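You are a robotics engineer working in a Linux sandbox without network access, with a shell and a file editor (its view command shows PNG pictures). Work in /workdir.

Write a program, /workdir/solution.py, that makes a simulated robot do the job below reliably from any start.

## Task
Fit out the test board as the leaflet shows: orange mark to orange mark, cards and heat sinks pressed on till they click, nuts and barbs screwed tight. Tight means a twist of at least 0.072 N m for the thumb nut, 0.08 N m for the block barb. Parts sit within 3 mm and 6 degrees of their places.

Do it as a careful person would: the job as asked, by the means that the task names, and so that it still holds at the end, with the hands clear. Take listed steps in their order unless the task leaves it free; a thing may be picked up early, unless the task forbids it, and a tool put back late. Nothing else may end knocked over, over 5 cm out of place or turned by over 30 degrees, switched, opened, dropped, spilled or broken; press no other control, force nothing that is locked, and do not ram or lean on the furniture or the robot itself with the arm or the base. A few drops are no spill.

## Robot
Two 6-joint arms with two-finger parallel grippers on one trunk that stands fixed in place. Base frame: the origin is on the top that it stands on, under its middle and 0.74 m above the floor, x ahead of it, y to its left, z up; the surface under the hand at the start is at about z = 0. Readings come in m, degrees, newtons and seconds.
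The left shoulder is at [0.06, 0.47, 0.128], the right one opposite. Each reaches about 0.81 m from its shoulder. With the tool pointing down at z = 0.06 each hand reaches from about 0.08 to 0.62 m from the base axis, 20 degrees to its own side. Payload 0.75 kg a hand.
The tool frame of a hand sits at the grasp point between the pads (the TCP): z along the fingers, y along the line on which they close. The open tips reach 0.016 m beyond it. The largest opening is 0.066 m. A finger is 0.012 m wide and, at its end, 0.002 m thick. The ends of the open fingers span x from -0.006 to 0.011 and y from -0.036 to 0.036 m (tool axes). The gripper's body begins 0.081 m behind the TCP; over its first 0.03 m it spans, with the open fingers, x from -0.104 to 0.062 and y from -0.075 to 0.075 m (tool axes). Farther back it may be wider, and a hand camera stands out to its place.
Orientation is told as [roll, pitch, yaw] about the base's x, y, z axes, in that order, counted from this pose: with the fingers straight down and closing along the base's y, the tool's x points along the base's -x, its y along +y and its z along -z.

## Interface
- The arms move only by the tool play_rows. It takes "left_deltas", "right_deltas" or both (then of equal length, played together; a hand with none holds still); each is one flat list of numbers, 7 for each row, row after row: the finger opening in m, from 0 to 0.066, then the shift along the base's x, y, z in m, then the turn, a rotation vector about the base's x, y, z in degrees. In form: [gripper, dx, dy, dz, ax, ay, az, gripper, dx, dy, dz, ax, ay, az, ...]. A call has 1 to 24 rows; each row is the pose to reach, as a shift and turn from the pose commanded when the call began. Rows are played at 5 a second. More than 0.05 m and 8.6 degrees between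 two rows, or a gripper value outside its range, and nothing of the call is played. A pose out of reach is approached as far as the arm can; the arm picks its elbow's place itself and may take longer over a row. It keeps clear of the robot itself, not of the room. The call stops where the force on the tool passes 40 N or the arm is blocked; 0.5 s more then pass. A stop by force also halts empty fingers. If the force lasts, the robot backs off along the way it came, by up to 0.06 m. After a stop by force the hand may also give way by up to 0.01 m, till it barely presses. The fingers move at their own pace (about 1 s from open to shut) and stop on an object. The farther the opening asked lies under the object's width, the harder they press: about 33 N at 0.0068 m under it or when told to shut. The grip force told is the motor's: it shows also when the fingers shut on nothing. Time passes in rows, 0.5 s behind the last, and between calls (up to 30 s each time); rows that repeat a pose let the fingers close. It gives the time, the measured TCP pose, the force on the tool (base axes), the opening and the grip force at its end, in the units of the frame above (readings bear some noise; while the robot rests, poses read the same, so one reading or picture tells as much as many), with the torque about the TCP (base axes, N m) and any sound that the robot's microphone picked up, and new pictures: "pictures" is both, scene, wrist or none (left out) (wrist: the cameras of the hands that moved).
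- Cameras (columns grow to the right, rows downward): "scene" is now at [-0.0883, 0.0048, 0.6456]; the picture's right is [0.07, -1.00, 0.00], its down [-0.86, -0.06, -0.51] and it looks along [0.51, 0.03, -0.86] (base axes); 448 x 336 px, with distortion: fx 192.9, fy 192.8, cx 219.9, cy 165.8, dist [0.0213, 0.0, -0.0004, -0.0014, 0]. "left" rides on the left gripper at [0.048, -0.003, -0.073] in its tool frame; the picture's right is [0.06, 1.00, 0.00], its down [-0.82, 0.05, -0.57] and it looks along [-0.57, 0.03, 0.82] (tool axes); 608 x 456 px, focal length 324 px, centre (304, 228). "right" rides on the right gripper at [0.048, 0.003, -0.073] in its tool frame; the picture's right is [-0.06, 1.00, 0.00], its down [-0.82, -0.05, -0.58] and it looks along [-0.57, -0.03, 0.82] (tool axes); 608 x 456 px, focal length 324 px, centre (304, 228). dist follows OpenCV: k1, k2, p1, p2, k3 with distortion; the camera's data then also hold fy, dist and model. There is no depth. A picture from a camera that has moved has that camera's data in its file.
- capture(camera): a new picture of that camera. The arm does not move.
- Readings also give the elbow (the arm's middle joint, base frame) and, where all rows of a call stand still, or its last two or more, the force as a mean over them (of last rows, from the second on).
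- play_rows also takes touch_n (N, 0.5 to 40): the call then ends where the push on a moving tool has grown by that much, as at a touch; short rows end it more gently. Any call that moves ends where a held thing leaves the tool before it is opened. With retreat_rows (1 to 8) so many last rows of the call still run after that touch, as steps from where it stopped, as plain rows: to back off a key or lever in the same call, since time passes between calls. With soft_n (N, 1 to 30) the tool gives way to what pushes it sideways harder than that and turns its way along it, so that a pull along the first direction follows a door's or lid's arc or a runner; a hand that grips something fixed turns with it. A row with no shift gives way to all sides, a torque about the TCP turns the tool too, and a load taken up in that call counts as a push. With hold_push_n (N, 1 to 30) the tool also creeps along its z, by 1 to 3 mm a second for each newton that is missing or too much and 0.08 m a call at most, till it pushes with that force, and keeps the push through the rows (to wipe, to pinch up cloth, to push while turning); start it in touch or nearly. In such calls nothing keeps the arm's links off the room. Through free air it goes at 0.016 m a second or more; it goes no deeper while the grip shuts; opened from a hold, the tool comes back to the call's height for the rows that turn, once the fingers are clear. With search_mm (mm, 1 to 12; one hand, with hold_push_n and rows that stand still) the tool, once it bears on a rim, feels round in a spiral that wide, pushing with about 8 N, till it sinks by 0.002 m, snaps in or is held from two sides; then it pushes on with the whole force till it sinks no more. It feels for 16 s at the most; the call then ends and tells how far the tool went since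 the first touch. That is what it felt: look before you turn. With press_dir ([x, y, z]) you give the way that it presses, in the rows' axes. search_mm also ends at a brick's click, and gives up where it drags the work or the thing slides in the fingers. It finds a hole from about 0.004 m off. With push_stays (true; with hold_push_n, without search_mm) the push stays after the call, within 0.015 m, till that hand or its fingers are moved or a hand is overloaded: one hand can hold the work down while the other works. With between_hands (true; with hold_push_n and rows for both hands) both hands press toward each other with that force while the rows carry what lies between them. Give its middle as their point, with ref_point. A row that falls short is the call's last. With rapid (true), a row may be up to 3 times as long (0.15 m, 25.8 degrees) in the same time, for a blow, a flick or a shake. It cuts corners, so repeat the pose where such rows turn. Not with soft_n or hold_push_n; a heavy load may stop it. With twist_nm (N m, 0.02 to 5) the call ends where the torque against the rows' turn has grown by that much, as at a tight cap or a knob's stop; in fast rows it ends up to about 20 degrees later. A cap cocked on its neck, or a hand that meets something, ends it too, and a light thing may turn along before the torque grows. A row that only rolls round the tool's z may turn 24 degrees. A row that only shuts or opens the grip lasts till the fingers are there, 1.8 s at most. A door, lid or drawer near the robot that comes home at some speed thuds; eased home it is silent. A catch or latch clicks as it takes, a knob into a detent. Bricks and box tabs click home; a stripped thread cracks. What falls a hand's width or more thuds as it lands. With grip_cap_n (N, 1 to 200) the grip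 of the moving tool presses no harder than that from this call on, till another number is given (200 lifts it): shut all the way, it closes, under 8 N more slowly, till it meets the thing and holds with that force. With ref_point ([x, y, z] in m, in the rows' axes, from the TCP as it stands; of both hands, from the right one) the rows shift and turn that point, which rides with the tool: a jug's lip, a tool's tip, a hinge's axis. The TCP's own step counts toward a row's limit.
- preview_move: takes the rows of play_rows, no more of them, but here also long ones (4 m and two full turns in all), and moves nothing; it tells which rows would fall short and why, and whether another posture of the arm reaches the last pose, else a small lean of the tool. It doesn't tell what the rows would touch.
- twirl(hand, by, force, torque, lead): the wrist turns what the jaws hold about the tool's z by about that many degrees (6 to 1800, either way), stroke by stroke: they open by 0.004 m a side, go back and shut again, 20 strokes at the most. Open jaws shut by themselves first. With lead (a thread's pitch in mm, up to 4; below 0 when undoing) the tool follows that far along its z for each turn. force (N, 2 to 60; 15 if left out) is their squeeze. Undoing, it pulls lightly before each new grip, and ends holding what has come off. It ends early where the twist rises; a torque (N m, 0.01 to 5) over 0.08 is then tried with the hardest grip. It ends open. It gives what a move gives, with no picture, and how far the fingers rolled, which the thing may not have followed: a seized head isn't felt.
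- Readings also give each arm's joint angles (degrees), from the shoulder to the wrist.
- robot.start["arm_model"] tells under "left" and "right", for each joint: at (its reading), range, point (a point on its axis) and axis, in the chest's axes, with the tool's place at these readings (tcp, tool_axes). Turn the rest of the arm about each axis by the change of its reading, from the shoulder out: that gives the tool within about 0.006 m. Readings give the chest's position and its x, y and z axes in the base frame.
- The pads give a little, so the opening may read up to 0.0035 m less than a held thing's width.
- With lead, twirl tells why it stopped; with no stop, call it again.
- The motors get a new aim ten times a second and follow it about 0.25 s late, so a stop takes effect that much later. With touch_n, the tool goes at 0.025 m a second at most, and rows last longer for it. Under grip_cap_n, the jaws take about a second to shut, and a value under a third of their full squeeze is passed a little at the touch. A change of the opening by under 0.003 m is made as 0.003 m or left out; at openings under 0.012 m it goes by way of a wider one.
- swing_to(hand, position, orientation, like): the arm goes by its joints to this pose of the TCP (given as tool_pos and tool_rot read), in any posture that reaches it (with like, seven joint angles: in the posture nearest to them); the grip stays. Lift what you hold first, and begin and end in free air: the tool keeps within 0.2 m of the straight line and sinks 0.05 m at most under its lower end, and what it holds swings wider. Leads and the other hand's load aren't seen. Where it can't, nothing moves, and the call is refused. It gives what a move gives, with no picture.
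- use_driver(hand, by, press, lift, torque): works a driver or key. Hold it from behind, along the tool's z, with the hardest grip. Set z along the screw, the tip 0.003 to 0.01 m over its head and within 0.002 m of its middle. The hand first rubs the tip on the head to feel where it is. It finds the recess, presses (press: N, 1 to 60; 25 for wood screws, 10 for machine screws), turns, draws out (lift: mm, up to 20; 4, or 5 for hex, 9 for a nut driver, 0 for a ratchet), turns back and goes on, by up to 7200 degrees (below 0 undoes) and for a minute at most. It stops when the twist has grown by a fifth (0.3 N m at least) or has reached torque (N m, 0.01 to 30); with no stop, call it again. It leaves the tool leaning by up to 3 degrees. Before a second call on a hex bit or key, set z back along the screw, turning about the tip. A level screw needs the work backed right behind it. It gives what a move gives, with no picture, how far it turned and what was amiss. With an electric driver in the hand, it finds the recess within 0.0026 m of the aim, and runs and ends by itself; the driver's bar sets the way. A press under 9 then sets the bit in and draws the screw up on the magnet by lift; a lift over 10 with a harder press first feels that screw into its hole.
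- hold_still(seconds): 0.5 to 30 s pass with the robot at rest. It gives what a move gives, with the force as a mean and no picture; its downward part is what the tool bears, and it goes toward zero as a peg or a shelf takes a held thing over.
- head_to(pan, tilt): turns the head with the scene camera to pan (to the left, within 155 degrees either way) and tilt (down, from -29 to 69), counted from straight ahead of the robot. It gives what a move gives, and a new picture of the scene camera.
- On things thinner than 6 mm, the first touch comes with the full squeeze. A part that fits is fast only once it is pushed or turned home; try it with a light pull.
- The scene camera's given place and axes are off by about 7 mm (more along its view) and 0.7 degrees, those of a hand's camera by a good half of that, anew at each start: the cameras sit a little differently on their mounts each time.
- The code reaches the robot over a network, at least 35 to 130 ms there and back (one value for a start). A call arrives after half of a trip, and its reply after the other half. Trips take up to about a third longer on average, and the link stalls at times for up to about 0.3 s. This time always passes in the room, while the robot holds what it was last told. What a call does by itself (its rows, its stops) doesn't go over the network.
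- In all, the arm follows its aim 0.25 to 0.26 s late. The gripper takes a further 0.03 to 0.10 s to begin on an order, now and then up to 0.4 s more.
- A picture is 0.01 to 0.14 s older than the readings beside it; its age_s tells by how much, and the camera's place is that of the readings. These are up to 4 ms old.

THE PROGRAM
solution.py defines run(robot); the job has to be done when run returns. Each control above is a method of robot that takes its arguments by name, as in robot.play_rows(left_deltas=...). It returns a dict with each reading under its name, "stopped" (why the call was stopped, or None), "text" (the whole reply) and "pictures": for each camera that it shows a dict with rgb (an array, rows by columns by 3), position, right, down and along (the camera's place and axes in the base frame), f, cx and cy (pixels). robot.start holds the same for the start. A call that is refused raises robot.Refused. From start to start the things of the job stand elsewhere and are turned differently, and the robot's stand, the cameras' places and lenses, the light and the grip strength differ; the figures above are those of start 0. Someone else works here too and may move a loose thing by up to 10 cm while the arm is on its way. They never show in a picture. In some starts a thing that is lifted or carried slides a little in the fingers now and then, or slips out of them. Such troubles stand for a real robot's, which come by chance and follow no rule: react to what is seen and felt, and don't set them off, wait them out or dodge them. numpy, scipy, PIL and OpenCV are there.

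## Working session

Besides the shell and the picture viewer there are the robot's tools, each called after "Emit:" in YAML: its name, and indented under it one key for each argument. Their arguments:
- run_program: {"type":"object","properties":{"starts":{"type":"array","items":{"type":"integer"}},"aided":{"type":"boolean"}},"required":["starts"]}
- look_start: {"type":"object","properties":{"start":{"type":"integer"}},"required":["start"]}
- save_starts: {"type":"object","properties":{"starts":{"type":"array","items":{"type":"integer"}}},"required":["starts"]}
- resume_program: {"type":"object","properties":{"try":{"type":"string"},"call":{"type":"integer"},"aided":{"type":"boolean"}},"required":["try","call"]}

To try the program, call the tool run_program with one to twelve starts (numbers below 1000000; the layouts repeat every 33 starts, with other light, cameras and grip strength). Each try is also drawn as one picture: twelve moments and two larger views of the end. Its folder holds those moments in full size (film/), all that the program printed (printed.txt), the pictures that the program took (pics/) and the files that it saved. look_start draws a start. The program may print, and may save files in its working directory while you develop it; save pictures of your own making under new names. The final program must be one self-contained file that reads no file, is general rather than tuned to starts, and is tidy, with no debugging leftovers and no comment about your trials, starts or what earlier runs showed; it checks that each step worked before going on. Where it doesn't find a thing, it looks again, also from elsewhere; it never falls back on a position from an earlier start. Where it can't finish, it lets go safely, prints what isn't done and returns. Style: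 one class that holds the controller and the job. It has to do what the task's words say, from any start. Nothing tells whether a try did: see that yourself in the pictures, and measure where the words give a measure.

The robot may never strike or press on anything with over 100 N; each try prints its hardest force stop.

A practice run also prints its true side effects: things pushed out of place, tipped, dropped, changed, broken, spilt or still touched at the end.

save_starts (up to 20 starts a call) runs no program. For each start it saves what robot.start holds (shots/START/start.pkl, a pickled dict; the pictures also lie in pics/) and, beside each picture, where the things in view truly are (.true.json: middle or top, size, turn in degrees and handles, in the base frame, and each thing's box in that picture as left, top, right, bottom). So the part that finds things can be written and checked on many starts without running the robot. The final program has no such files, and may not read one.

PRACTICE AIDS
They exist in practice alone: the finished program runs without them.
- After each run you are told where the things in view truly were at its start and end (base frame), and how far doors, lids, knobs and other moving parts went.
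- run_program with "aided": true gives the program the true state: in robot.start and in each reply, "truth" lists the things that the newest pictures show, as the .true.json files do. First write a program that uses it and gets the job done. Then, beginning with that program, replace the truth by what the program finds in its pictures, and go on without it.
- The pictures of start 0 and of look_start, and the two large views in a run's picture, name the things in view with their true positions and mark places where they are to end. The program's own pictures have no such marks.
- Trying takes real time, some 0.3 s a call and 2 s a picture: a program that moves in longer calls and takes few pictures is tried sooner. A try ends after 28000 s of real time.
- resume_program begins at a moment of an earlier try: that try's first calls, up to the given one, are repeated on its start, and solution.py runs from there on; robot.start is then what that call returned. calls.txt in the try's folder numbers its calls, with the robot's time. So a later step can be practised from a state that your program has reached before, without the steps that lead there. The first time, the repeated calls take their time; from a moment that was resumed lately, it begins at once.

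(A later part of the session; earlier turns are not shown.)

```bash
cd /workdir && ls src dev && wc -l src/* && cat src/00* src/10_geometry.py src/15_solids.py src/20_pads.py 2>/dev/null
```

```text
dev:
__pycache__
bmap1.py
bmap2.py
bmap3.py
bmap4.py
bmap5.py
build.py
cal1.py
cal2.py
d1.py
d2.py
d3.py
d4.py
d5.py
d6.py
d7.py
ex.py
fit_block_barb.pkl
fit_graphics_card.pkl
fit_long_heat_sink.pkl
fit_mounting_spring.pkl
fit_narrow_heat_sink.pkl
fit_processor.pkl
fit_square_heat_sink.pkl
fit_thumb_nut.pkl
fit_water_block.pkl
job.py
kin.py
lag1.py
lag2.py
lib0.py
m1.py
m10.py
m11.py
m12.py
m13.py
m14.py
m15.py
m2.py
m3.py
m4.py
m5.py
m6.py
m7.py
m8.py
m9.py
p1.py
places.pkl
pm.py
sheet.py
t1.py
t2.py
tools.py
x_base.py

src:
10_geometry.py
15_solids.py
20_pads.py
22_room.py
24_parts.py
30_camera.py
35_fit.py
40_search.py
60_robot.py
70_find.py
75_plan.py
  233 src/10_geometry.py
  110 src/15_solids.py
   33 src/20_pads.py
  134 src/22_room.py
  151 src/24_parts.py
  112 src/30_camera.py
   88 src/35_fit.py
  223 src/40_search.py
  381 src/60_robot.py
  148 src/70_find.py
   85 src/75_plan.py
 1698 total
"""Fits out the test board with two arms.

Lengths are in mm and angles in radians unless a name says otherwise. The world frame has the
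board's axes (x away from the robot, y to its left, z up) and its origin on the table top, under
the middle of the processor socket. A frame is a 4 x 4 matrix.
"""
import itertools
from types import SimpleNamespace as Record

import cv2
import numpy as np
from scipy.spatial import ConvexHull, cKDTree
from scipy.spatial.transform import Rotation

cv2.setNumThreads(1)

# ------------------------------------------------------------------------------------ geometry

X, Y, Z = np.eye(3)
DEG = np.pi / 180


def unit(v):
    v = np.asarray(v, float)
    return v / np.maximum(np.linalg.norm(v, axis=-1, keepdims=True), 1e-12)


def length(v):
    return np.linalg.norm(v, axis=-1)


def frame(p=(0, 0, 0), axes=np.eye(3)):
    """The frame(s) with origin p and the given axes as columns."""
    p, axes = np.asarray(p, float), np.asarray(axes, float)
    T = np.zeros(np.broadcast_shapes(p.shape[:-1], axes.shape[:-2]) + (4, 4))
    T[..., :3, :3], T[..., :3, 3], T[..., 3, 3] = axes, p, 1
    return T


def turn(vector):
    """The frame(s) turned by a rotation vector."""
    v = np.asarray(vector, float)
    return frame(axes=Rotation.from_rotvec(v.reshape(-1, 3)).as_matrix().reshape(v.shape + (3,)))


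def about(axis, angle):
    return turn(np.multiply.outer(angle, axis))


def turn_of(T):
    return Rotation.from_matrix(T[..., :3, :3]).as_rotvec()


def invert(T):
    axes = np.swapaxes(T[..., :3, :3], -1, -2)
    return frame(-(axes @ T[..., :3, 3:])[..., 0], axes)


def carry(T, points):
    """Points (n x 3) taken through one frame or many."""
    return points @ np.swapaxes(T[..., :3, :3], -1, -2) + T[..., None, :3, 3]


def nudged(T, step):
    """T shifted by step[:3] and turned about its own origin by step[3:], in the outer axes."""
    return frame(T[..., :3, 3] + step[..., :3], turn(step[..., 3:])[..., :3, :3] @ T[..., :3, :3])


def gap(goal, T):
    """The step that nudges T onto goal."""
    return np.concatenate([goal[..., :3, 3] - T[..., :3, 3], turn_of(goal @ invert(T))], -1)


def raised(T, height):
    return frame(height * Z) @ T


def backed(T, distance):
    return T @ frame(-distance * Z)


def facing(z, y, p=(0, 0, 0)):
    """The frame(s) at p with the given z axis, and a y axis as near to y as can be."""
    z = unit(z)
    x = unit(np.cross(y, z))
    z = np.broadcast_to(z, x.shape)
    return frame(p, np.stack([x, np.cross(z, x), z], -1))


def grid(*axes):
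    return np.stack(np.meshgrid(*axes, indexing='ij'), -1).reshape(-1, len(axes)).astype(float)


# ------------------------------------------------------------------------------------ the arms

UPPER_ARM, ELBOW_SET, FOREARM, HAND = np.hypot(59.55, 300), np.arctan2(59.55, 300), 300.0, 199.7
SHOULDERS = {'left': (59.9, 470, 128), 'right': (59.9, -470, 128)}
MOUNTS = {'left': frame((47.7, -2.85, -72.1)) @ turn(np.radians((-28.07, -26.43, 83.64))),
          'right': frame((47.7, 2.85, -73.6)) @ turn(np.radians((-26.86, -28.51, 90.21)))}
DOWN = frame(axes=np.diag([-1.0, 1.0, -1.0]))
JOINT_AXES = np.array([Z, Y, Y, Z, Y, Z])
LINKS = np.array([0 * Z, 0 * Z, (59.55, 0, 300), FOREARM * Z, 0 * Z, HAND * Z])
JOINT_RANGE = {'left': np.radians([(-75, -95, 19, -110, 14, -168), (62, 68, 160, 110, 122, 168)]),
               'right': np.radians([(-62, -95, 19, -110, 14, -168), (75, 68, 160, 110, 122, 168)])}
DEAD_BAND = np.radians([0.24, 0.7, 0.5, 0.18, 0.25, 0.22])
# What is unknown about an arm: joint offsets, sag of four joints, shoulder frame, hand length, camera mount.
ARM_SPREAD = np.r_[[3 * DEG] * 6, [0.3 * DEG] * 4, 25, 25, 2, 0.3 * DEG, 0.3 * DEG, 0.1 * DEG,
                   1, [3] * 3, [0.7 * DEG] * 3]


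def link_frames(q):
    """The frames behind the six joints, from the shoulder; the last is the tool's."""
    steps = turn(np.asarray(q)[..., None] * JOINT_AXES)
    steps[..., :3, 3] = LINKS
    for j in range(1, 6):
        steps[..., j, :, :] = steps[..., j - 1, :, :] @ steps[..., j, :, :]
    return steps


def forward(q):
    return link_frames(q)[..., 5, :, :]


def shoulder_and_elbow(radius, height):
    cosine = (radius ** 2 + height ** 2 - UPPER_ARM ** 2 - FOREARM ** 2) / (2 * UPPER_ARM * FOREARM)
    bend = np.arccos(np.clip(cosine, -1, 1))
    lift = np.arctan2(FOREARM * np.sin(bend), UPPER_ARM + FOREARM * np.cos(bend))
    return np.arctan2(radius, height) - lift - ELBOW_SET, bend + ELBOW_SET


def inverse(T):
    """Joint angles for tool frames; out of reach, the elbow comes out stretched beyond its range."""
    x, y, z = np.moveaxis(T[..., :3, 3] - HAND * T[..., :3, 2], -1, 0)
    waist = np.arctan2(y, x)
    shoulder, elbow = shoulder_and_elbow(np.hypot(x, y), z)
    M = about(Y, -shoulder - elbow) @ about(Z, -waist) @ T
    return np.stack([waist, shoulder, elbow, np.arctan2(M[..., 1, 2], M[..., 0, 2]),
                     np.arccos(np.clip(M[..., 2, 2], -1, 1)), np.arctan2(M[..., 2, 1], -M[..., 2, 0])], -1)


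def to_cylinder(q):
    """Coordinates in which a straight way keeps the hand's height and lean and the joints' ranges."""
    upper, fore = q[1] + ELBOW_SET, q[1] + q[2]
    return np.array([q[0], UPPER_ARM * np.sin(upper) + FOREARM * np.sin(fore),
                     UPPER_ARM * np.cos(upper) + FOREARM * np.cos(fore), q[3], fore + q[4], q[5]])


def from_cylinder(c):
    shoulder, elbow = shoulder_and_elbow(c[..., 1], c[..., 2])
    return np.stack([c[..., 0], shoulder, elbow, c[..., 3], c[..., 4] - shoulder - elbow, c[..., 5]], -1)


def jacobian(q, point=None):
    """How a point that rides on the tool shifts and turns with each joint (6 x 6)."""
    links = link_frames(q)
    axes = np.einsum('jab,jb->ja', links[:, :3, :3], JOINT_AXES)
    point = links[5, :3, 3] if point is None else point
    return np.hstack([np.cross(axes, point - links[:, :3, 3]), axes]).T


def weight_moments(q):
    """The arm's weight on the shoulder, elbow, forearm roll and wrist pitch, each about 1 at most."""
    upper, fore = np.sin(q[..., 1] + ELBOW_SET), np.sin(q[..., 1] + q[..., 2])
    level = np.cos(q[..., 1] + q[..., 2])
    pitch = fore * np.cos(q[..., 3]) * np.cos(q[..., 4]) + level * np.sin(q[..., 4])
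    return np.stack([0.6 * upper + 0.4 * fore, fore, -fore * np.sin(q[..., 3]) * np.sin(q[..., 4]), pitch], -1)


def joint_errors(arm, q):
    errors = np.zeros_like(q) + arm.errors[:6]
    errors[..., 1:5] += arm.errors[6:10] * weight_moments(q)
    return errors


def shoulder_frame(arm):
    return nudged(arm.shoulder, arm.errors[10:16])


def mount_frame(arm):
    return nudged(MOUNTS[arm.name], arm.errors[17:23])


def true_tool(arm, q):
    """Where the tool truly is in the world when the joints read q."""
    return true_links(arm, q)[2]


def true_links(arm, q):
    """The frames of the upper arm, the forearm and the tool."""
    links = shoulder_frame(arm) @ link_frames(q + joint_errors(arm, q))
    return links[..., 1, :, :], links[..., 2, :, :], backed(links[..., 5, :, :], -arm.errors[16])


def joints_for(arm, T):
    """What the joints read when the tool is truly at T."""
    q = inverse(invert(shoulder_frame(arm)) @ backed(T, arm.errors[16]))
    return q - joint_errors(arm, q - arm.errors[:6])


def within_range(arm, q, margin=0.0):
    low, high = JOINT_RANGE[arm.name]
    return ((q > low + margin) & (q < high - margin)).all(-1)


def camera_model(arm, q):
    """The hand camera's true frame, and its derivative by the arm's unknown errors (6 x 23)."""
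    base, true_q = shoulder_frame(arm), q + joint_errors(arm, q)
    tool = true_tool(arm, q)
    camera = tool @ mount_frame(arm)
    joints = np.kron(np.eye(2), base[:3, :3]) @ jacobian(true_q, (invert(base) @ camera)[:3, 3])
    stand = np.eye(6)
    stand[:3, 3:] = np.cross(np.eye(3), camera[:3, 3] - base[:3, 3]).T
    return camera, np.hstack([joints, joints[:, 1:5] * weight_moments(q), stand,
                              np.r_[tool[:3, 2], 0, 0, 0][:, None], np.kron(np.eye(2), tool[:3, :3])])


def refit_arm(arm):
    """Fits the arm's errors to all its sightings of the board and of its own fingers."""
    for _ in range(3):
        normal, right = np.diag(ARM_SPREAD ** -2.0), -arm.errors / ARM_SPREAD ** 2
        for q, seen, weight in arm.sightings:
            if q is None:
                miss, slope = gap(seen, mount_frame(arm)), np.eye(23)[17:]
            else:
                camera, slope = camera_model(arm, q)
                miss = gap(seen, camera)
            trust = 1 / np.sqrt(1 + miss @ weight @ miss / 20)
            normal += trust * slope.T @ weight @ slope
            right += trust * slope.T @ weight @ miss
        step = np.linalg.solve(normal, right)
        arm.errors, arm.doubt = arm.errors + step, np.linalg.inv(normal)
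        if np.abs(step / ARM_SPREAD).max() < 0.01:
            break


# ------------------------------------------------------------------------------------ solids

COLOURS = (None, 'grey', 'dark', 'blue', 'green', 'gold', 'orange', 'red')


def solid(corners, colour=None, seen=True):
    """A convex solid. The cameras look for its edges only if it is seen."""
    return Record(corners=np.asarray(corners, float), colour=colour, seen=seen, normal=None)


def span(size):
    return (-size / 2, size / 2) if np.isscalar(size) else size


def box(x, y, z, colour=None, seen=True):
    """Each side is a range, or a length about zero."""
    return solid(grid(span(x), span(y), span(z)), colour, seen)


def circle(diameter, z, at=(0, 0)):
    angles = np.linspace(0, 2 * np.pi, 12 if diameter < 8 else 16 if diameter < 15 else 24, endpoint=False)
    radius = diameter / (1 + np.cos(angles[1] / 2))
    return np.c_[at[0] + radius * np.cos(angles), at[1] + radius * np.sin(angles), np.full(len(angles), z)]


def drum(diameter, z, at=(0, 0), colour=None, seen=True):
    return solid(np.vstack([circle(diameter, z[0], at), circle(diameter, z[1], at)]), colour, seen)


def mark(corners, normal, colour=None):
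    """A flat outline on a surface: a print, or the mouth of a hole."""
    return Record(corners=np.asarray(corners, float), colour=colour, seen=True, normal=np.asarray(normal, float))


def patch(x, y, z, normal=Z, colour=None):
    (x0, x1), (y0, y1) = span(x), span(y)
    return mark([(x0, y0, z), (x1, y0, z), (x1, y1, z), (x0, y1, z)], normal, colour)


def ring(diameter, hole, z, at=(0, 0), colour=None):
    return [drum(diameter, z, at, colour), mark(circle(hole, z[1], at), Z), mark(circle(hole, z[0], at), -Z)]


def rounded_box(x, y, z, radius, colour=None):
    middles = grid(span(x - 2 * radius), span(y - 2 * radius))
    return solid(np.vstack([circle(2 * radius, height, at) for at in middles for height in z]), colour)


def placed(T, pieces):
    return [Record(corners=carry(T, piece.corners), colour=piece.colour, seen=piece.seen,
                   normal=None if piece.normal is None else T[:3, :3] @ piece.normal) for piece in pieces]


def hull_of(piece):
    """The planes, the edges (two ends, two normals) and the triangles (corners, normal) of a piece."""
    corners = piece.corners
    if piece.normal is not None:
        sides = [(a, b, piece.normal, piece.normal) for a, b in zip(corners, np.roll(corners, 1, 0))]
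        return np.zeros((0, 4)), sides, [(a, b, corners.mean(0), normal) for a, b, normal, _ in sides]
    hull = ConvexHull(corners)
    normals, edges = hull.equations[:, :3], []
    for i, (triangle, neighbours) in enumerate(zip(hull.simplices, hull.neighbors)):
        edges += [(*corners[np.delete(triangle, k)], normals[i], normals[j])
                  for k, j in enumerate(neighbours) if j > i and normals[i] @ normals[j] < 0.9999]
    faces = [(*corners[triangle], normal) for triangle, normal in zip(hull.simplices, normals)]
    return np.unique(hull.equations.round(5), axis=0), edges, faces


def build(pieces, step=2.0):
    """A model: its solids' planes, points along its edges, and points on its faces with their colours."""
    planes, edges, skin, random = [], [], [], np.random.default_rng(0)
    for piece in pieces:
        own, sides, faces = hull_of(piece)
        planes += [own] if len(own) else []
        for a, b, left, right in sides if piece.seen else ():
            count = max(1, round(length(b - a) / step))
            rounded = piece.normal is None and left @ right > 0.8
            edges += [np.r_[a + (b - a) * (k + 0.5) / count, unit(b - a), left, right, rounded, length(b - a) / count]
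                      for k in range(count)]
        for a, b, c, normal in faces:
            share = random.dirichlet((1, 1, 1), int(length(np.cross(b - a, c - a)) / 2 / step ** 2 + random.random()))
            skin += [np.r_[point, normal, COLOURS.index(piece.colour)] for point in share @ [a, b, c]]
    model = Record(pieces=pieces, planes=np.vstack(planes), firsts=np.cumsum([0] + [len(own) for own in planes])[:-1],
                   corners=np.vstack([piece.corners for piece in pieces if piece.normal is None]))
    edges, skin = np.reshape(edges, (-1, 14)), np.reshape(skin, (-1, 7))
    left, right = 0.2 * edges[:, 6:9], 0.2 * edges[:, 9:12]
    sharp = length(left - right)[:, None] > 0.2
    model.edges = edges[np.all([distance_to(model, edges[:, :3] + beside) > 0 for beside in (
        left + right, left + right - 2 * sharp * right, left + right - 2 * sharp * left)], 0)]
    model.skin = skin[distance_to(model, skin[:, :3] + 0.2 * skin[:, 3:6]) > 0]
    return model


def distance_to(model, points):
    """About how far the points lie outside the model; below zero, inside."""
    heights = points @ model.planes[:, :3].T + model.planes[:, 3]
    return np.maximum.reduceat(heights, model.firsts, axis=-1).min(-1)


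def hidden_by(model, eye, points):
    """Which points the model hides from the eye (all in the model's frame)."""
    at_eye = model.planes[:, :3] @ eye + model.planes[:, 3] + 0.1
    at_point = points @ model.planes[:, :3].T + model.planes[:, 3] + 0.1
    crossing = at_eye / np.where(np.abs(at_eye - at_point) < 1e-9, -1e-9, at_eye - at_point)
    entering = at_eye > at_point + 1e-9
    enter = np.maximum.reduceat(np.where(entering, crossing, 0), model.firsts, axis=1)
    leave = np.minimum.reduceat(np.where(entering, 1, crossing), model.firsts, axis=1)
    return (enter < leave).any(1)


# ------------------------------------------------------------------------------------ the board and the room

BOARD_TOP = 14.8
# x, y of the solder pads in the board's print; the cameras find their place by them.
PADS = np.array("""
-78.6 -101.8 -79.5 -98.4 -79.5 -95.9 -76.0 -26.3 -79.7 7.6 -77.5 16.5 -78.3 55.8 -76.0 63.7 -76.6 66.1 -73.6 -88.6
-72.1 -72.4 -72.1 -69.6 -73.3 -57.1 -65.2 -45.5 -65.2 -39.6 -66.2 -32.2 -72.8 63.9 -71.0 68.1 -59.7 -96.0 -62.7 -89.5
-58.6 -73.0 -55.9 -73.0 -64.2 -61.8 -55.4 -56.1 -63.0 -26.7 -56.5 -22.5 -59.5 -15.4 -56.3 8.4 -52.0 -90.7 -46.2 -60.2
-51.4 -45.4 -48.8 -40.7 -46.4 -17.8 -51.8 31.3 -48.3 33.9 -51.2 66.9 -41.4 -116.6 -37.4 -110.1 -38.9 -92.4 -43.2 -92.4
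-42.8 -58.4 -36.2 -39.6 -42.7 -34.7 -43.0 -28.9 -35.7 -28.9 -35.6 -21.4 -40.4 -20.5 -37.4 -14.7 -42.7 4.0 -42.1 23.3
-41.8 28.9 -36.7 39.3 -36.9 64.0 -43.3 67.0 -37.3 89.5 -32.2 -69.1 -29.6 -69.1 -28.3 -55.2 -25.7 -55.2 -31.2 -45.1
-30.9 -39.6 -30.8 -5.5 -28.5 -2.9 -31.3 -2.9 -26.7 1.0 -28.0 16.5 -26.9 48.2 -29.3 66.4 -19.6 -117.4 -22.2 -117.4
-18.7 -66.4 -20.9 -59.5 -18.0 -43.6 -17.6 -38.7 -15.6 31.6 -19.9 50.5 -21.8 52.4 -24.4 52.5 -19.5 66.0 -12.5 -71.9
-14.5 -65.5 -14.6 -59.2 -8.4 -59.1 -10.8 -54.3 -7.7 -41.7 -9.4 -40.0 -10.5 -23.4 -9.7 25.8 -10.9 31.4 -9.8 54.5 -11.5
59.0 -14.5 63.4 -12.8 69.7 -3.8 -109.7 -3.6 -94.3 -1.3 -90.5 -3.7 -73.1 -0.6 -69.2 1.3 -33.5 4.0 -33.5 2.7 -29.8 -4.9
35.0 3.6 44.0 2.6 91.1 -3.0 91.1 5.7 -117.2 5.7 -69.4 13.2 -30.4 14.6 -23.9 8.5 -23.4 6.4 23.5 14.2 36.5 9.8 41.0 7.0
51.1 7.0 53.6 24.5 -59.7 24.2 -48.9 17.9 -34.8 23.8 -24.3 23.7 49.0 19.8 50.0 19.8 52.7 18.9 59.7 21.6 59.7 32.4 -97.1
26.7 -68.5 28.0 -35.9 34.1 -34.4 26.4 -24.3 34.5 17.7 33.1 35.1 31.0 41.3 34.4 63.6 31.5 69.6 31.4 72.3 38.6 -119.5
36.8 -34.4 40.9 -8.7 38.8 -3.1 38.7 -0.4 42.6 0.6 42.9 24.6 41.5 29.4 41.5 32.1 36.3 36.1 39.7 40.7 36.2 41.4 40.7
43.7 41.5 89.5 51.3 -117.8 53.2 -89.8 53.2 -87.1 47.3 -86.9 54.6 -72.7 48.0 -66.1 50.7 -66.1 48.7 13.2 49.0 31.3 46.4
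31.3 51.0 35.5 53.9 64.4 50.1 89.1 57.2 -88.6 64.0 -70.2 59.5 -61.7 64.4 -61.6 56.9 -48.7 63.7 -31.0 56.1 -30.8 55.6
-26.0 55.8 -23.4 63.6 -23.2 59.8 1.9 64.4 4.2 63.9 33.4 63.9 36.0 57.8 65.0 57.7 69.4 62.2 73.5 64.8 97.2 69.5 -58.1
70.1 -45.9 67.4 -45.9 72.6 -34.9 72.6 -32.4 70.3 63.5 68.6 92.8 82.2 -98.1 81.4 -65.6 79.4 -31.2 80.2 32.4 80.2 35.0
78.9 62.6 76.6 92.8 89.0 -102.9 86.6 -31.4 89.4 -25.6 94.7 -24.8 93.2 -0.6 88.9 4.5 89.0 6.9 85.7 9.8 101.9 -79.3
102.0 -76.4 98.4 -25.5 95.8 -0.6 98.9 1.5 104.2 8.6 95.5 86.3 98.0 89.6 98.0 92.1 113.1 -100.8 111.6 -86.9 114.3 -61.6
112.6 -31.5 112.6 -28.8 108.2 -27.8 110.3 -22.1 107.6 -22.1 110.0 8.6 110.0 14.4 106.0 69.1 112.3 71.3 112.4 77.1
110.4 104.7 121.2 -65.5 121.5 -25.3 116.8 -4.3 119.2 9.7 116.6 9.8 121.1 13.8 119.6 24.0 115.7 30.3 119.9 31.3 115.7
33.0 122.3 41.3 116.7 41.6 118.7 57.8 118.8 60.5 118.1 71.3 118.1 77.1 126.3 -94.2 129.7 -88.9 133.5 -70.7 128.2 -62.2
133.0 -56.5 130.8 -53.7 131.8 -43.3 125.6 22.8 125.4 30.3 127.1 37.2 132.7 64.3 125.6 72.6 131.2 73.9 129.6 86.1 132.3
86.1 125.5 105.2 136.0 -101.7 142.4 -82.5 137.8 77.5 141.8 84.0 143.4 91.3 139.0 107.7
""".split(), float).reshape(-1, 2)
```

```bash
cd /workdir && cat src/22_room.py src/24_parts.py
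```

```text
STUDS, MEMORY_ROWS = grid((44, -44), (40, -40)), (78, -78, 102, -102)
POSTS = [(92, 85), (92, 5), (92, -27), (92, -69), (-68, 29), (-68, -29)]
RACK_ROWS = (187, 219, 251, 283)


def slot(half):
    """A card slot along x, with a tower at each end."""
    return [box(2 * half, 8.4, (14, 21.7)), box((-half, 9 - half), 8.4, (14, 29.7)),
            box((half - 9, half), 8.4, (14, 29.7))]


def trough(outer, inner, floor, top):
    """A block with a groove; outer and inner are each a range in x and one in y."""
    (x0, x1), (y0, y1), (a0, a1), (b0, b1) = *outer, *inner
    return [box(*outer, (0, floor), seen=False), box((x0, a0), (y0, y1), (0, top)), box((a1, x1), (y0, y1), (0, top)),
            box((x0, x1), (y0, b0), (0, top)), box((x0, x1), (b1, y1), (0, top))]


BOARD = build([
    box((-92, 156), 268, (0, 5)), box((-82, 146), 244, (5, BOARD_TOP)), box(51.4, 44, (14, 17.8)),
    box((82, 102), (12, 78), (14, 16.5)), box((77, 107), (-63, -33), (14, 16.5)), box((-74, -62), 44, (14, 16.5)),
    box((82, 122), (107, 118), (14, 27)), box((82, 136), (-119, -106), (14, 29)),
    *[drum(4, (14, 23.5), at) for at in POSTS], *[drum(8, (14, 26.8), at) for at in STUDS],
    *[drum(4, (14, 53.7), at) for at in STUDS], *placed(frame((134, 10, 0)) @ about(Z, np.pi / 2), slot(48.8)),
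    *[piece for y in MEMORY_ROWS for piece in placed(frame(y * Y), slot(73))]], 3)
PCB = build(BOARD.pieces[1:], 200)
STORES = build([
    *[piece for y in RACK_ROWS for piece in trough(((-88, 72), (y - 16, y + 16)), ((-76, 60), (y - 4, y + 4)), 4, 18)],
    *trough(((105, 149), (172, 348)), ((116, 134), (184, 336)), 4, 28),
    box((-85, 59), (-348, -172), (0, 4)), box((-73, -49), (-221, -195), (0, 14)),
    *[drum(3.4, (0, 10), at) for at in grid((-13, 27), (-197, -239, -281, -323))],
    *[piece for y in (-272, -318) for piece in ring(22, 14.2, (0, 10), (-58, y))]], 3)
RACK = build([box((-88, 72), (171, 299), (0, 18)), box((105, 149), (172, 348), (0, 28))], 200)
ROOM = build([box((-460, 440), (630, 640), (0, 3000)), box((432, 440), (-760, 640), (0, 3000)),
              box((-88, 160), (-760, -450), (0, 22)), box((-75, 145), (-760, -470), (0, 105)),
              box((215, 440), (-760, -580), (0, 280))], 200)
MAST = build([drum(96, (0, 50)), drum(80, (0, 110)), drum(60, (0, 900))], 200)
ARM_FOOT = build([drum(212, (-128, -116)), drum(136, (-128, -40)), box((-195, 0), 115, (-128, -55))], 200)
LEAFLET = build([solid(np.vstack([grid((-96, 96), (-210, 210), [0]), grid([52.5], (-210, 210), [265])]), seen=False),
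                 mark([(-96.3, -210, 0), (-96.3, 210, 0), (52.2, 210, 265), (52.2, -210, 265)], (-0.87, 0, 0.49), 'grey')], 6)
# The leaflet may stand anywhere in here until it has been seen.
LEAFLET_ROOM = build([solid(np.vstack([grid((205, 440), (-275, 310), [0]), grid((355, 440), (-275, 310), [275])]))], 200)
TABLE = np.array([(-360, -440), (415, 595)])
MAP_CORNER, MAP_SHAPE = np.array([-460, -760]), (900, 1400)
MARGINS = (0.8, 3, 7, 14, 24)

# ------------------------------------------------------------------------------------ the hands

TIP, PAD_MIDDLE = 16.0, 3.2


def finger(side):
    """One finger with its inner face at y = 0. The marks are the lines of its outline that the camera sees."""
    body = np.array([(-1.7, 0, TIP), (8.2, 0, TIP), (-1.7, 1.8, TIP), (8.2, 1.8, TIP), (15.3, 13, -15), (-10, 13, -15),
                     (-22, 0, -57), (26, 0, -57), (-22, 26, -57), (26, 26, -57), *grid((-22, 26), (0, 26), [-74])])
    lines = np.array([(body[3], body[4]), (body[1], body[0]), (body[0], (-13.3, 2.8, -30))])
    flip, toward = np.array([1, side, 1]), unit((48, 0, -73))
    return build([solid(body * flip, seen=False)], 2), build(
        [box(1, 1, (-300, -299), seen=False), *[mark(line * flip, toward) for line in lines]], 2)


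def outline_points(model, spacing):
    """Points all over a model, about that far apart."""
    dense = build([solid(piece.corners) for piece in model.pieces if piece.normal is None], spacing / 2)
    points = np.vstack([dense.edges[:, :3], dense.skin[:, :3]])
    return np.vstack([model.corners, points[np.unique(np.floor(points / spacing), axis=0, return_index=True)[1]]])


FINGERS, FINGER_LINES = ({side: finger(side)[k] for side in (-1, 1)} for k in (0, 1))
PALM = build([box(44, 152, (-99, -73)), box((-104, 25), 50, (-137, -96)), box((20, 66), 44, (-112, -66)),
              box(64, 64, (-225, -130))], 200)
UPPER = build([box(44, 56, (110, 270)), box((-25, 85), 96, (255, 325))], 200)
FORE = build([box(50, 96, (-25, 90)), box(56, 64, (90, 325))], 200)
FINGER_POINTS = np.vstack([points[(points[:, 2] <= high) & (points[:, 2] > low)] for points, high, low in (
    (outline_points(FINGERS[1], 3.5), TIP, 6), (outline_points(FINGERS[1], 8), 6, -25),
    (outline_points(FINGERS[1], 16), -25, -80))])
PALM_POINTS, UPPER_POINTS, FORE_POINTS = outline_points(PALM, 26), outline_points(UPPER, 70), outline_points(FORE, 70)
HAND_MARKS = np.array([(0, 0, TIP), (0, 75, -75), (0, -75, -75)])


def hand_points(opening):
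    """Points on the hand, and for each the least margin (a place in MARGINS) that it keeps."""
    one = FINGER_POINTS + opening / 2 * Y
    points = np.vstack([one, one * (1, -1, 1), PALM_POINTS])
    return points, (points[:, 2] < 6).astype(int) + (points[:, 2] < -40)


def hand_bodies(tool, opening):
    return [(FINGERS[side], tool @ frame(side * opening / 2 * Y)) for side in (-1, 1)] + [(PALM, tool)]


def touching(points, margin, bodies):
    """Which points come nearer to one of the bodies (a model and its frame) than the margin."""
    hit, margin = np.zeros(points.shape[:-1], bool), np.broadcast_to(margin, points.shape[:-1])
    for model, T in bodies:
        corners = carry(T, model.corners)
        near = ((points > corners.min(0) - MARGINS[-1]) & (points < corners.max(0) + MARGINS[-1])).all(-1)
        if near.any():
            hit[near] |= distance_to(model, carry(invert(T), points[near])) < margin[near]
    return hit


def heap(heights, model, T):
    """Raises a height map (1 mm cells, heights in 0.1 mm) to the top of a model."""
    normals = model.planes[:, :3] @ T[:3, :3].T
    planes = np.float32(np.c_[normals, model.planes[:, 3] - normals @ T[:3, 3] - 0.2])
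    solids = [piece for piece in model.pieces if piece.normal is None]
    for piece, own in zip(solids, np.split(planes, model.firsts[1:])):
        corners = carry(T, piece.corners)[:, :2] - MAP_CORNER
        low, high = np.clip([corners.min(0), corners.max(0) + 2], 0, MAP_SHAPE).astype(int)
        x, y = (np.arange(low[k], high[k], dtype=np.float32) + MAP_CORNER[k] for k in (0, 1))
        top, bottom = np.full((2, len(x), len(y)), [[[3000]], [[-1000]]], np.float32)
        for a, b, c, d in own:
            level = -(a * x[:, None] + b * y + d) / (c if abs(c) > 1e-5 else 1e-5)
            top, bottom = (np.minimum(top, level), bottom) if c > -1e-5 else (top, np.maximum(bottom, level))
        window = heights[low[0]:high[0], low[1]:high[1]]
        window[:] = np.maximum(window, np.where(top >= bottom, 10 * top - 2, 0))


def cell_of(points):
    i = np.clip(points[..., 0] + np.float32(0.5 - MAP_CORNER[0]), 0, MAP_SHAPE[0] - 1).astype(np.int32)
    j = np.clip(points[..., 1] + np.float32(0.5 - MAP_CORNER[1]), 0, MAP_SHAPE[1] - 1).astype(np.int32)
    return i * MAP_SHAPE[1] + j


def height_at(heights, points):
    return heights.take(cell_of(points)) / 10


def with_margins(heights):
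    """The height map grown by each of the margins."""
    sizes = [2 * round(0.85 * margin) + 1 for margin in MARGINS]
    return np.stack([cv2.dilate(heights, np.ones((size, size), np.uint8)) + np.int16(10 * margin)
                     for size, margin in zip(sizes, MARGINS)])


# ------------------------------------------------------------------------------------ the parts

UPRIGHT, UPSIDE_DOWN = np.eye(4), about(Y, np.pi)
ON_SIDE, ON_OTHER_SIDE = about(Y, np.pi / 2), about(Y, -np.pi / 2)
LEANS = (30, 38, 45, 52, 60, 90)


def jaws(spot, across, width, depth, leans=(0,), inward=-Z, fits=0, cost=0.0, off=PAD_MIDDLE):
    """Grasps that close across a spot of a part, with the tips reaching that deep beyond it.

    The hand comes from inward, leaning about the closing line by each of the leans (degrees), to either side
    and with its camera on either side. A grasp that leans by no more than fits serves for fitting the part."""
    return [Record(tool=facing(about(unit(across), lean * DEG)[:3, :3] @ inward, flip * np.asarray(across), spot)
                   @ frame((-off, 0, depth - TIP)), width=width, fits=abs(lean) <= fits, cost=cost + abs(lean) / 90)
            for lean in {sign * lean for lean in leans for sign in (1, -1)} for flip in (1, -1)]


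def spun(grasps):
    """The grasps at each twelfth of a half turn about a round part's axis."""
    return [Record(**{**vars(grasp), 'tool': about(Z, k * np.pi / 12) @ grasp.tool})
            for grasp in grasps for k in range(12)]


def kind(name, pieces, grasps, seats, rests, folds=2, entry=8.0, leans=(), homes=(), **traits):
    """A kind of part, described as it sits on the board with its foot at the origin; its frame lies at its middle.

    folds: how often it looks alike in a turn about z (0: round). entry: how far it sinks from first touch to seat."""
    corners = np.vstack([piece.corners for piece in pieces])
    middle = frame((corners.min(0) + corners.max(0)) / 2)
    model = build(placed(invert(middle), pieces), float(np.clip(length(np.ptp(corners, axis=0)) / 40, 1, 3)))
    grasps = [grasp for grasp in grasps if not touching(
        carry(invert(middle) @ grasp.tool, hand_points(grasp.width + 2)[0]), -0.3, [(model, UPRIGHT)]).any()]
    columns = {key: np.array([getattr(grasp, key) for grasp in grasps]) for key in ('tool', 'width', 'fits', 'cost')}
    return Record(name=name, model=model, seats=frame(np.array(seats, float)) @ middle, rests=np.array(rests),
                  folds=folds, entry=entry, foot=-middle[:3, 3], radius=length(model.corners).max(),
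                  outline=outline_points(model, 9),
                  leans=leans, homes=(frame(np.reshape(homes, (-1, 1, 3))) @ about(Z, [0, np.pi])).reshape(-1, 4, 4),
                  grasps=invert(middle) @ columns.pop('tool'), **columns, **traits)


def heat_sink(name, width, long, height, fins, colour, seat):
    ears = [piece for y in (-1, 1) for piece in ring(11, 4.6, (0, 2.7), (0, y * (long / 2 + 5)), colour)]
    pieces = [box(width, long, (0, 2.8), colour), *ears, *[
        box((x - 0.75, x + 0.75), long, (2, height), colour) for x in np.linspace(-1, 1, fins) * (width - 1.5) / 2]]
    grasps = jaws((0, 0, height / 2), X, width, height / 2 - 3, (0, 15, 30), fits=30)
    grasps += jaws((0, 0, height / 2), X, width, 4, (45, 135, 180), fits=-1, cost=1)
    if long < 60:
        grasps += jaws((0, 0, height / 2 + 2), Y, long, 3.5, (0, *LEANS), fits=-1, cost=0.5)
    grasps += [grasp for x in (-1, 1) for grasp in jaws((0, 0, height / 2), Z, height, 4, (0, 30), x * X, -1, 2)]
    return kind(name, pieces, grasps, [seat], [UPRIGHT, ON_SIDE, UPSIDE_DOWN], way='press', push=25)


def processor():
    pieces = [box(45, 37.5, (0, 1.1), 'green'), box(38.5, 32.2, (0.5, 4.1), 'grey'),
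              mark([(-18.5, 15.4, 4.1), (-5.8, 15.4, 4.1), (-18.5, 2.7, 4.1)], Z, 'orange')]
    grasps = [grasp for across, width, cost in ((Y, 37.5, 0), (X, 45, 0.3)) for below in (0.8, -0.2)
              for grasp in jaws((0, 0, 0), across, width, below, (0,), cost=cost + 0.8 - below)]
    grasps += jaws((0, 0, 1.6), Y, 32.2, 0, cost=2) + jaws((0, 0, 1.6), X, 38.5, 0, cost=2)
    grasps += jaws((0, 0, 1), Y, 37.5, 0, (180,), cost=1)
    return kind('processor', pieces, grasps, [(0, 0, 17.8)], [UPRIGHT, UPSIDE_DOWN], folds=1, entry=2.5, way='lay')


def water_block():
    pieces = [rounded_box(52.2, 70.4, (5, 20), 3, 'grey'), box(52, 70, (0, 5.1), 'orange'),
              patch(42, 8, 20.9, colour='blue')]
    for y in (-22, 22):
        pieces += ring(20.7, 11.4, (19, 27.6), (0, y))[:2]
    for x, y in STUDS:
        pieces += ring(14, 5.1, (4.9, 7.5), (x, y), 'grey')
        pieces += placed(about(Z, np.arctan2(y, x)), [box((20, 54), 9.2, (4.9, 7.5), 'grey')])
    grasps = jaws((0, 0, 13), X, 52.2, 7, (0, 15, 30), fits=30) + jaws((0, 0, 10), X, 52.2, 4, (180,), cost=1)
    return kind('water block', pieces, grasps, [(0, 0, 21.9)], [UPRIGHT, UPSIDE_DOWN], entry=27, way='lay')


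def round_grasps(width, height, depth, fits):
    """Along the axis, centred for twirling, and aslant or crosswise for standing the part up."""
    return spun(jaws((0, 0, height), Y, width, depth, (0,), off=0)
                + jaws((0, 0, height), Y, width, 3.5, (20, *LEANS, 135, 180), fits=fits, cost=0.5))


def spring():
    pieces = [*ring(12, 5, (16.8, 18), colour='grey')[:2], *ring(12, 5, (0, 1.2), colour='grey')[::2],
              drum(10.3, (0.5, 17.5), colour='grey')]
    return kind('mounting spring', pieces, round_grasps(12, 9, 5, 20), [(x, y, 29.4) for x, y in STUDS],
                [UPRIGHT, ON_SIDE], folds=0, entry=24.5, way='lay')


def thumb_nut():
    pieces = [*ring(17.6, 4.8, (5, 16), colour='grey')[:2], *ring(11.6, 4.8, (0, 5.1), colour='grey')[::2]]
    return kind('thumb nut', pieces, round_grasps(17.6, 10.5, 7.5, 0), [(x, y, 45) for x, y in STUDS],
                [UPRIGHT, ON_SIDE, UPSIDE_DOWN], folds=0, entry=9, way='screw', pitch=0.7, torque=0.072)


def barb():
    pieces = [drum(12.6, (0, 5.5), colour='gold'), drum(20, (4.7, 15.8), colour='gold'),
              solid(np.vstack([circle(12.6, 15), circle(12.6, 24.5), circle(10.2, 29)]), 'gold'),
              mark(circle(9.2, 29), Z), mark(circle(9.6, 0), -Z)]
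    return kind('block barb', pieces, round_grasps(20, 10.2, 3.5, 0), [(0, y, 44.8) for y in (22, -22)],
                [UPRIGHT, ON_SIDE], folds=0, entry=5, way='screw', pitch=1.3, torque=0.08)


def memory_stick():
    pieces = [box((-46, 63), 6.6, (7, 36), 'grey'), box((-63, -46.1), 6.8, (7, 36), 'orange'),
              box(133.4, 1.3, (0, 31), 'dark'), *[patch((x - 0.8, x + 0.8), 6.6, 36) for x in np.linspace(-36, 53, 10)]]
    grasps = [grasp for x in (0, -20, 20) for grasp in jaws((x, 0, 28), Y, 6.8, 7, (0, 15, 30), fits=30, cost=abs(x) / 15)]
    grasps += [grasp for x in (-52, 52) for grasp in jaws((x, 0, 27), Y, 6.8, 6, (0, 25, 50, 90), fits=-1, cost=0.5)]
    grasps += [grasp for x in (-40, 0, 40) for y in (-1, 1) for grasp in jaws((x, 0, 18), Z, 36, 2, (0,), y * Y, -1, 1)]
    return kind('memory stick', pieces, grasps, [(0, y, 16) for y in MEMORY_ROWS],
                [about(X, np.pi / 2), about(X, -np.pi / 2)], folds=1, entry=14, way='press', push=30,
                homes=[(-8, y, 22) for y in RACK_ROWS])


def graphics_card():
    face = frame((0, 0, 39.3), np.array([Y, -Z, -X]).T)
    fans = [mark(circle(size, 15.7, (y, 0)), Z, colour) for y in (-34, 34) for size, colour in ((42, 'dark'), (14, None))]
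    pieces = [box(1.6, 150, (13.9, 64), 'dark'), box(1.6, 85, (7.9, 14.4), 'dark'), box(1.6, 85, (0, 8), 'gold'),
              *placed(face, [rounded_box(141.6, 49.2, (0.7, 15.7), 2, 'red'), *fans])]
    grasps = [grasp for y in (0, -20, 20)
              for grasp in jaws((-7.45, y, 54), X, 16.5, 9, (0, 15, 30), fits=30, cost=abs(y) / 15)]
    grasps += [grasp for y in (-55, 55) for grasp in jaws((-7.45, y, 50), X, 16.5, 9, (0, 45, 90), fits=-1, cost=1)]
    grasps += [grasp for y in (-53, 53) for x in (-1, 1)
               for grasp in jaws((-7.45, y, 39), Z, 50, 6, (0, 20), x * X, -1, 1)]
    return kind('graphics card', pieces, grasps, [(134, 10, 16)], [ON_OTHER_SIDE, ON_SIDE], folds=1, entry=14,
                way='press', push=30, homes=[(125, 260, 36)], leans=about(Y, np.radians([-60, -30, 0, 30, 60, -120, 120])))


# In the leaflet's order.
KINDS = [processor(), heat_sink('long heat sink', 22, 70, 13, 6, 'grey', (92, 45, 16.5)),
         heat_sink('square heat sink', 32, 32, 15, 9, 'gold', (92, -48, 16.5)),
         heat_sink('narrow heat sink', 14, 48, 20, 4, 'blue', (-68, 0, 16.5)),
         water_block(), spring(), thumb_nut(), barb(), memory_stick(), graphics_card()]
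SMALL_KINDS = [kind for kind in KINDS if not kind.folds]
LARGE_KINDS = [KINDS[k] for k in (9, 4, 8, 3, 2, 1, 0)]


def spins_of(kind):
    """The turns about its z axis that leave a part as it was."""
    count = kind.folds or 24
    return about(Z, np.arange(count) * 2 * np.pi / count)


def levelled(kind, pose):
    """The pose, with a round part's y axis level; and that set straight on its nearest rest, if it is near one."""
    if not kind.folds:
        pose = facing(pose[:3, 2], np.cross(Z, pose[:3, 2]) + 0.3 * Y * (abs(pose[2, 2]) > 0.98), pose[:3, 3])
        pose = pose @ about(Z, np.pi * (pose[2, 0] > 0.5))
    ups = np.vstack([kind.rests[:, 2, :3], -kind.rests[:, 2, :3], Z]) @ pose[:3, :3].T
    up = ups[np.argmax(ups[:, 2])]
    return pose, nudged(pose, np.r_[0, 0, 0, np.cross(up, Z)]) if up[2] > np.cos(5 * DEG + 0.8 / kind.radius) else None
```

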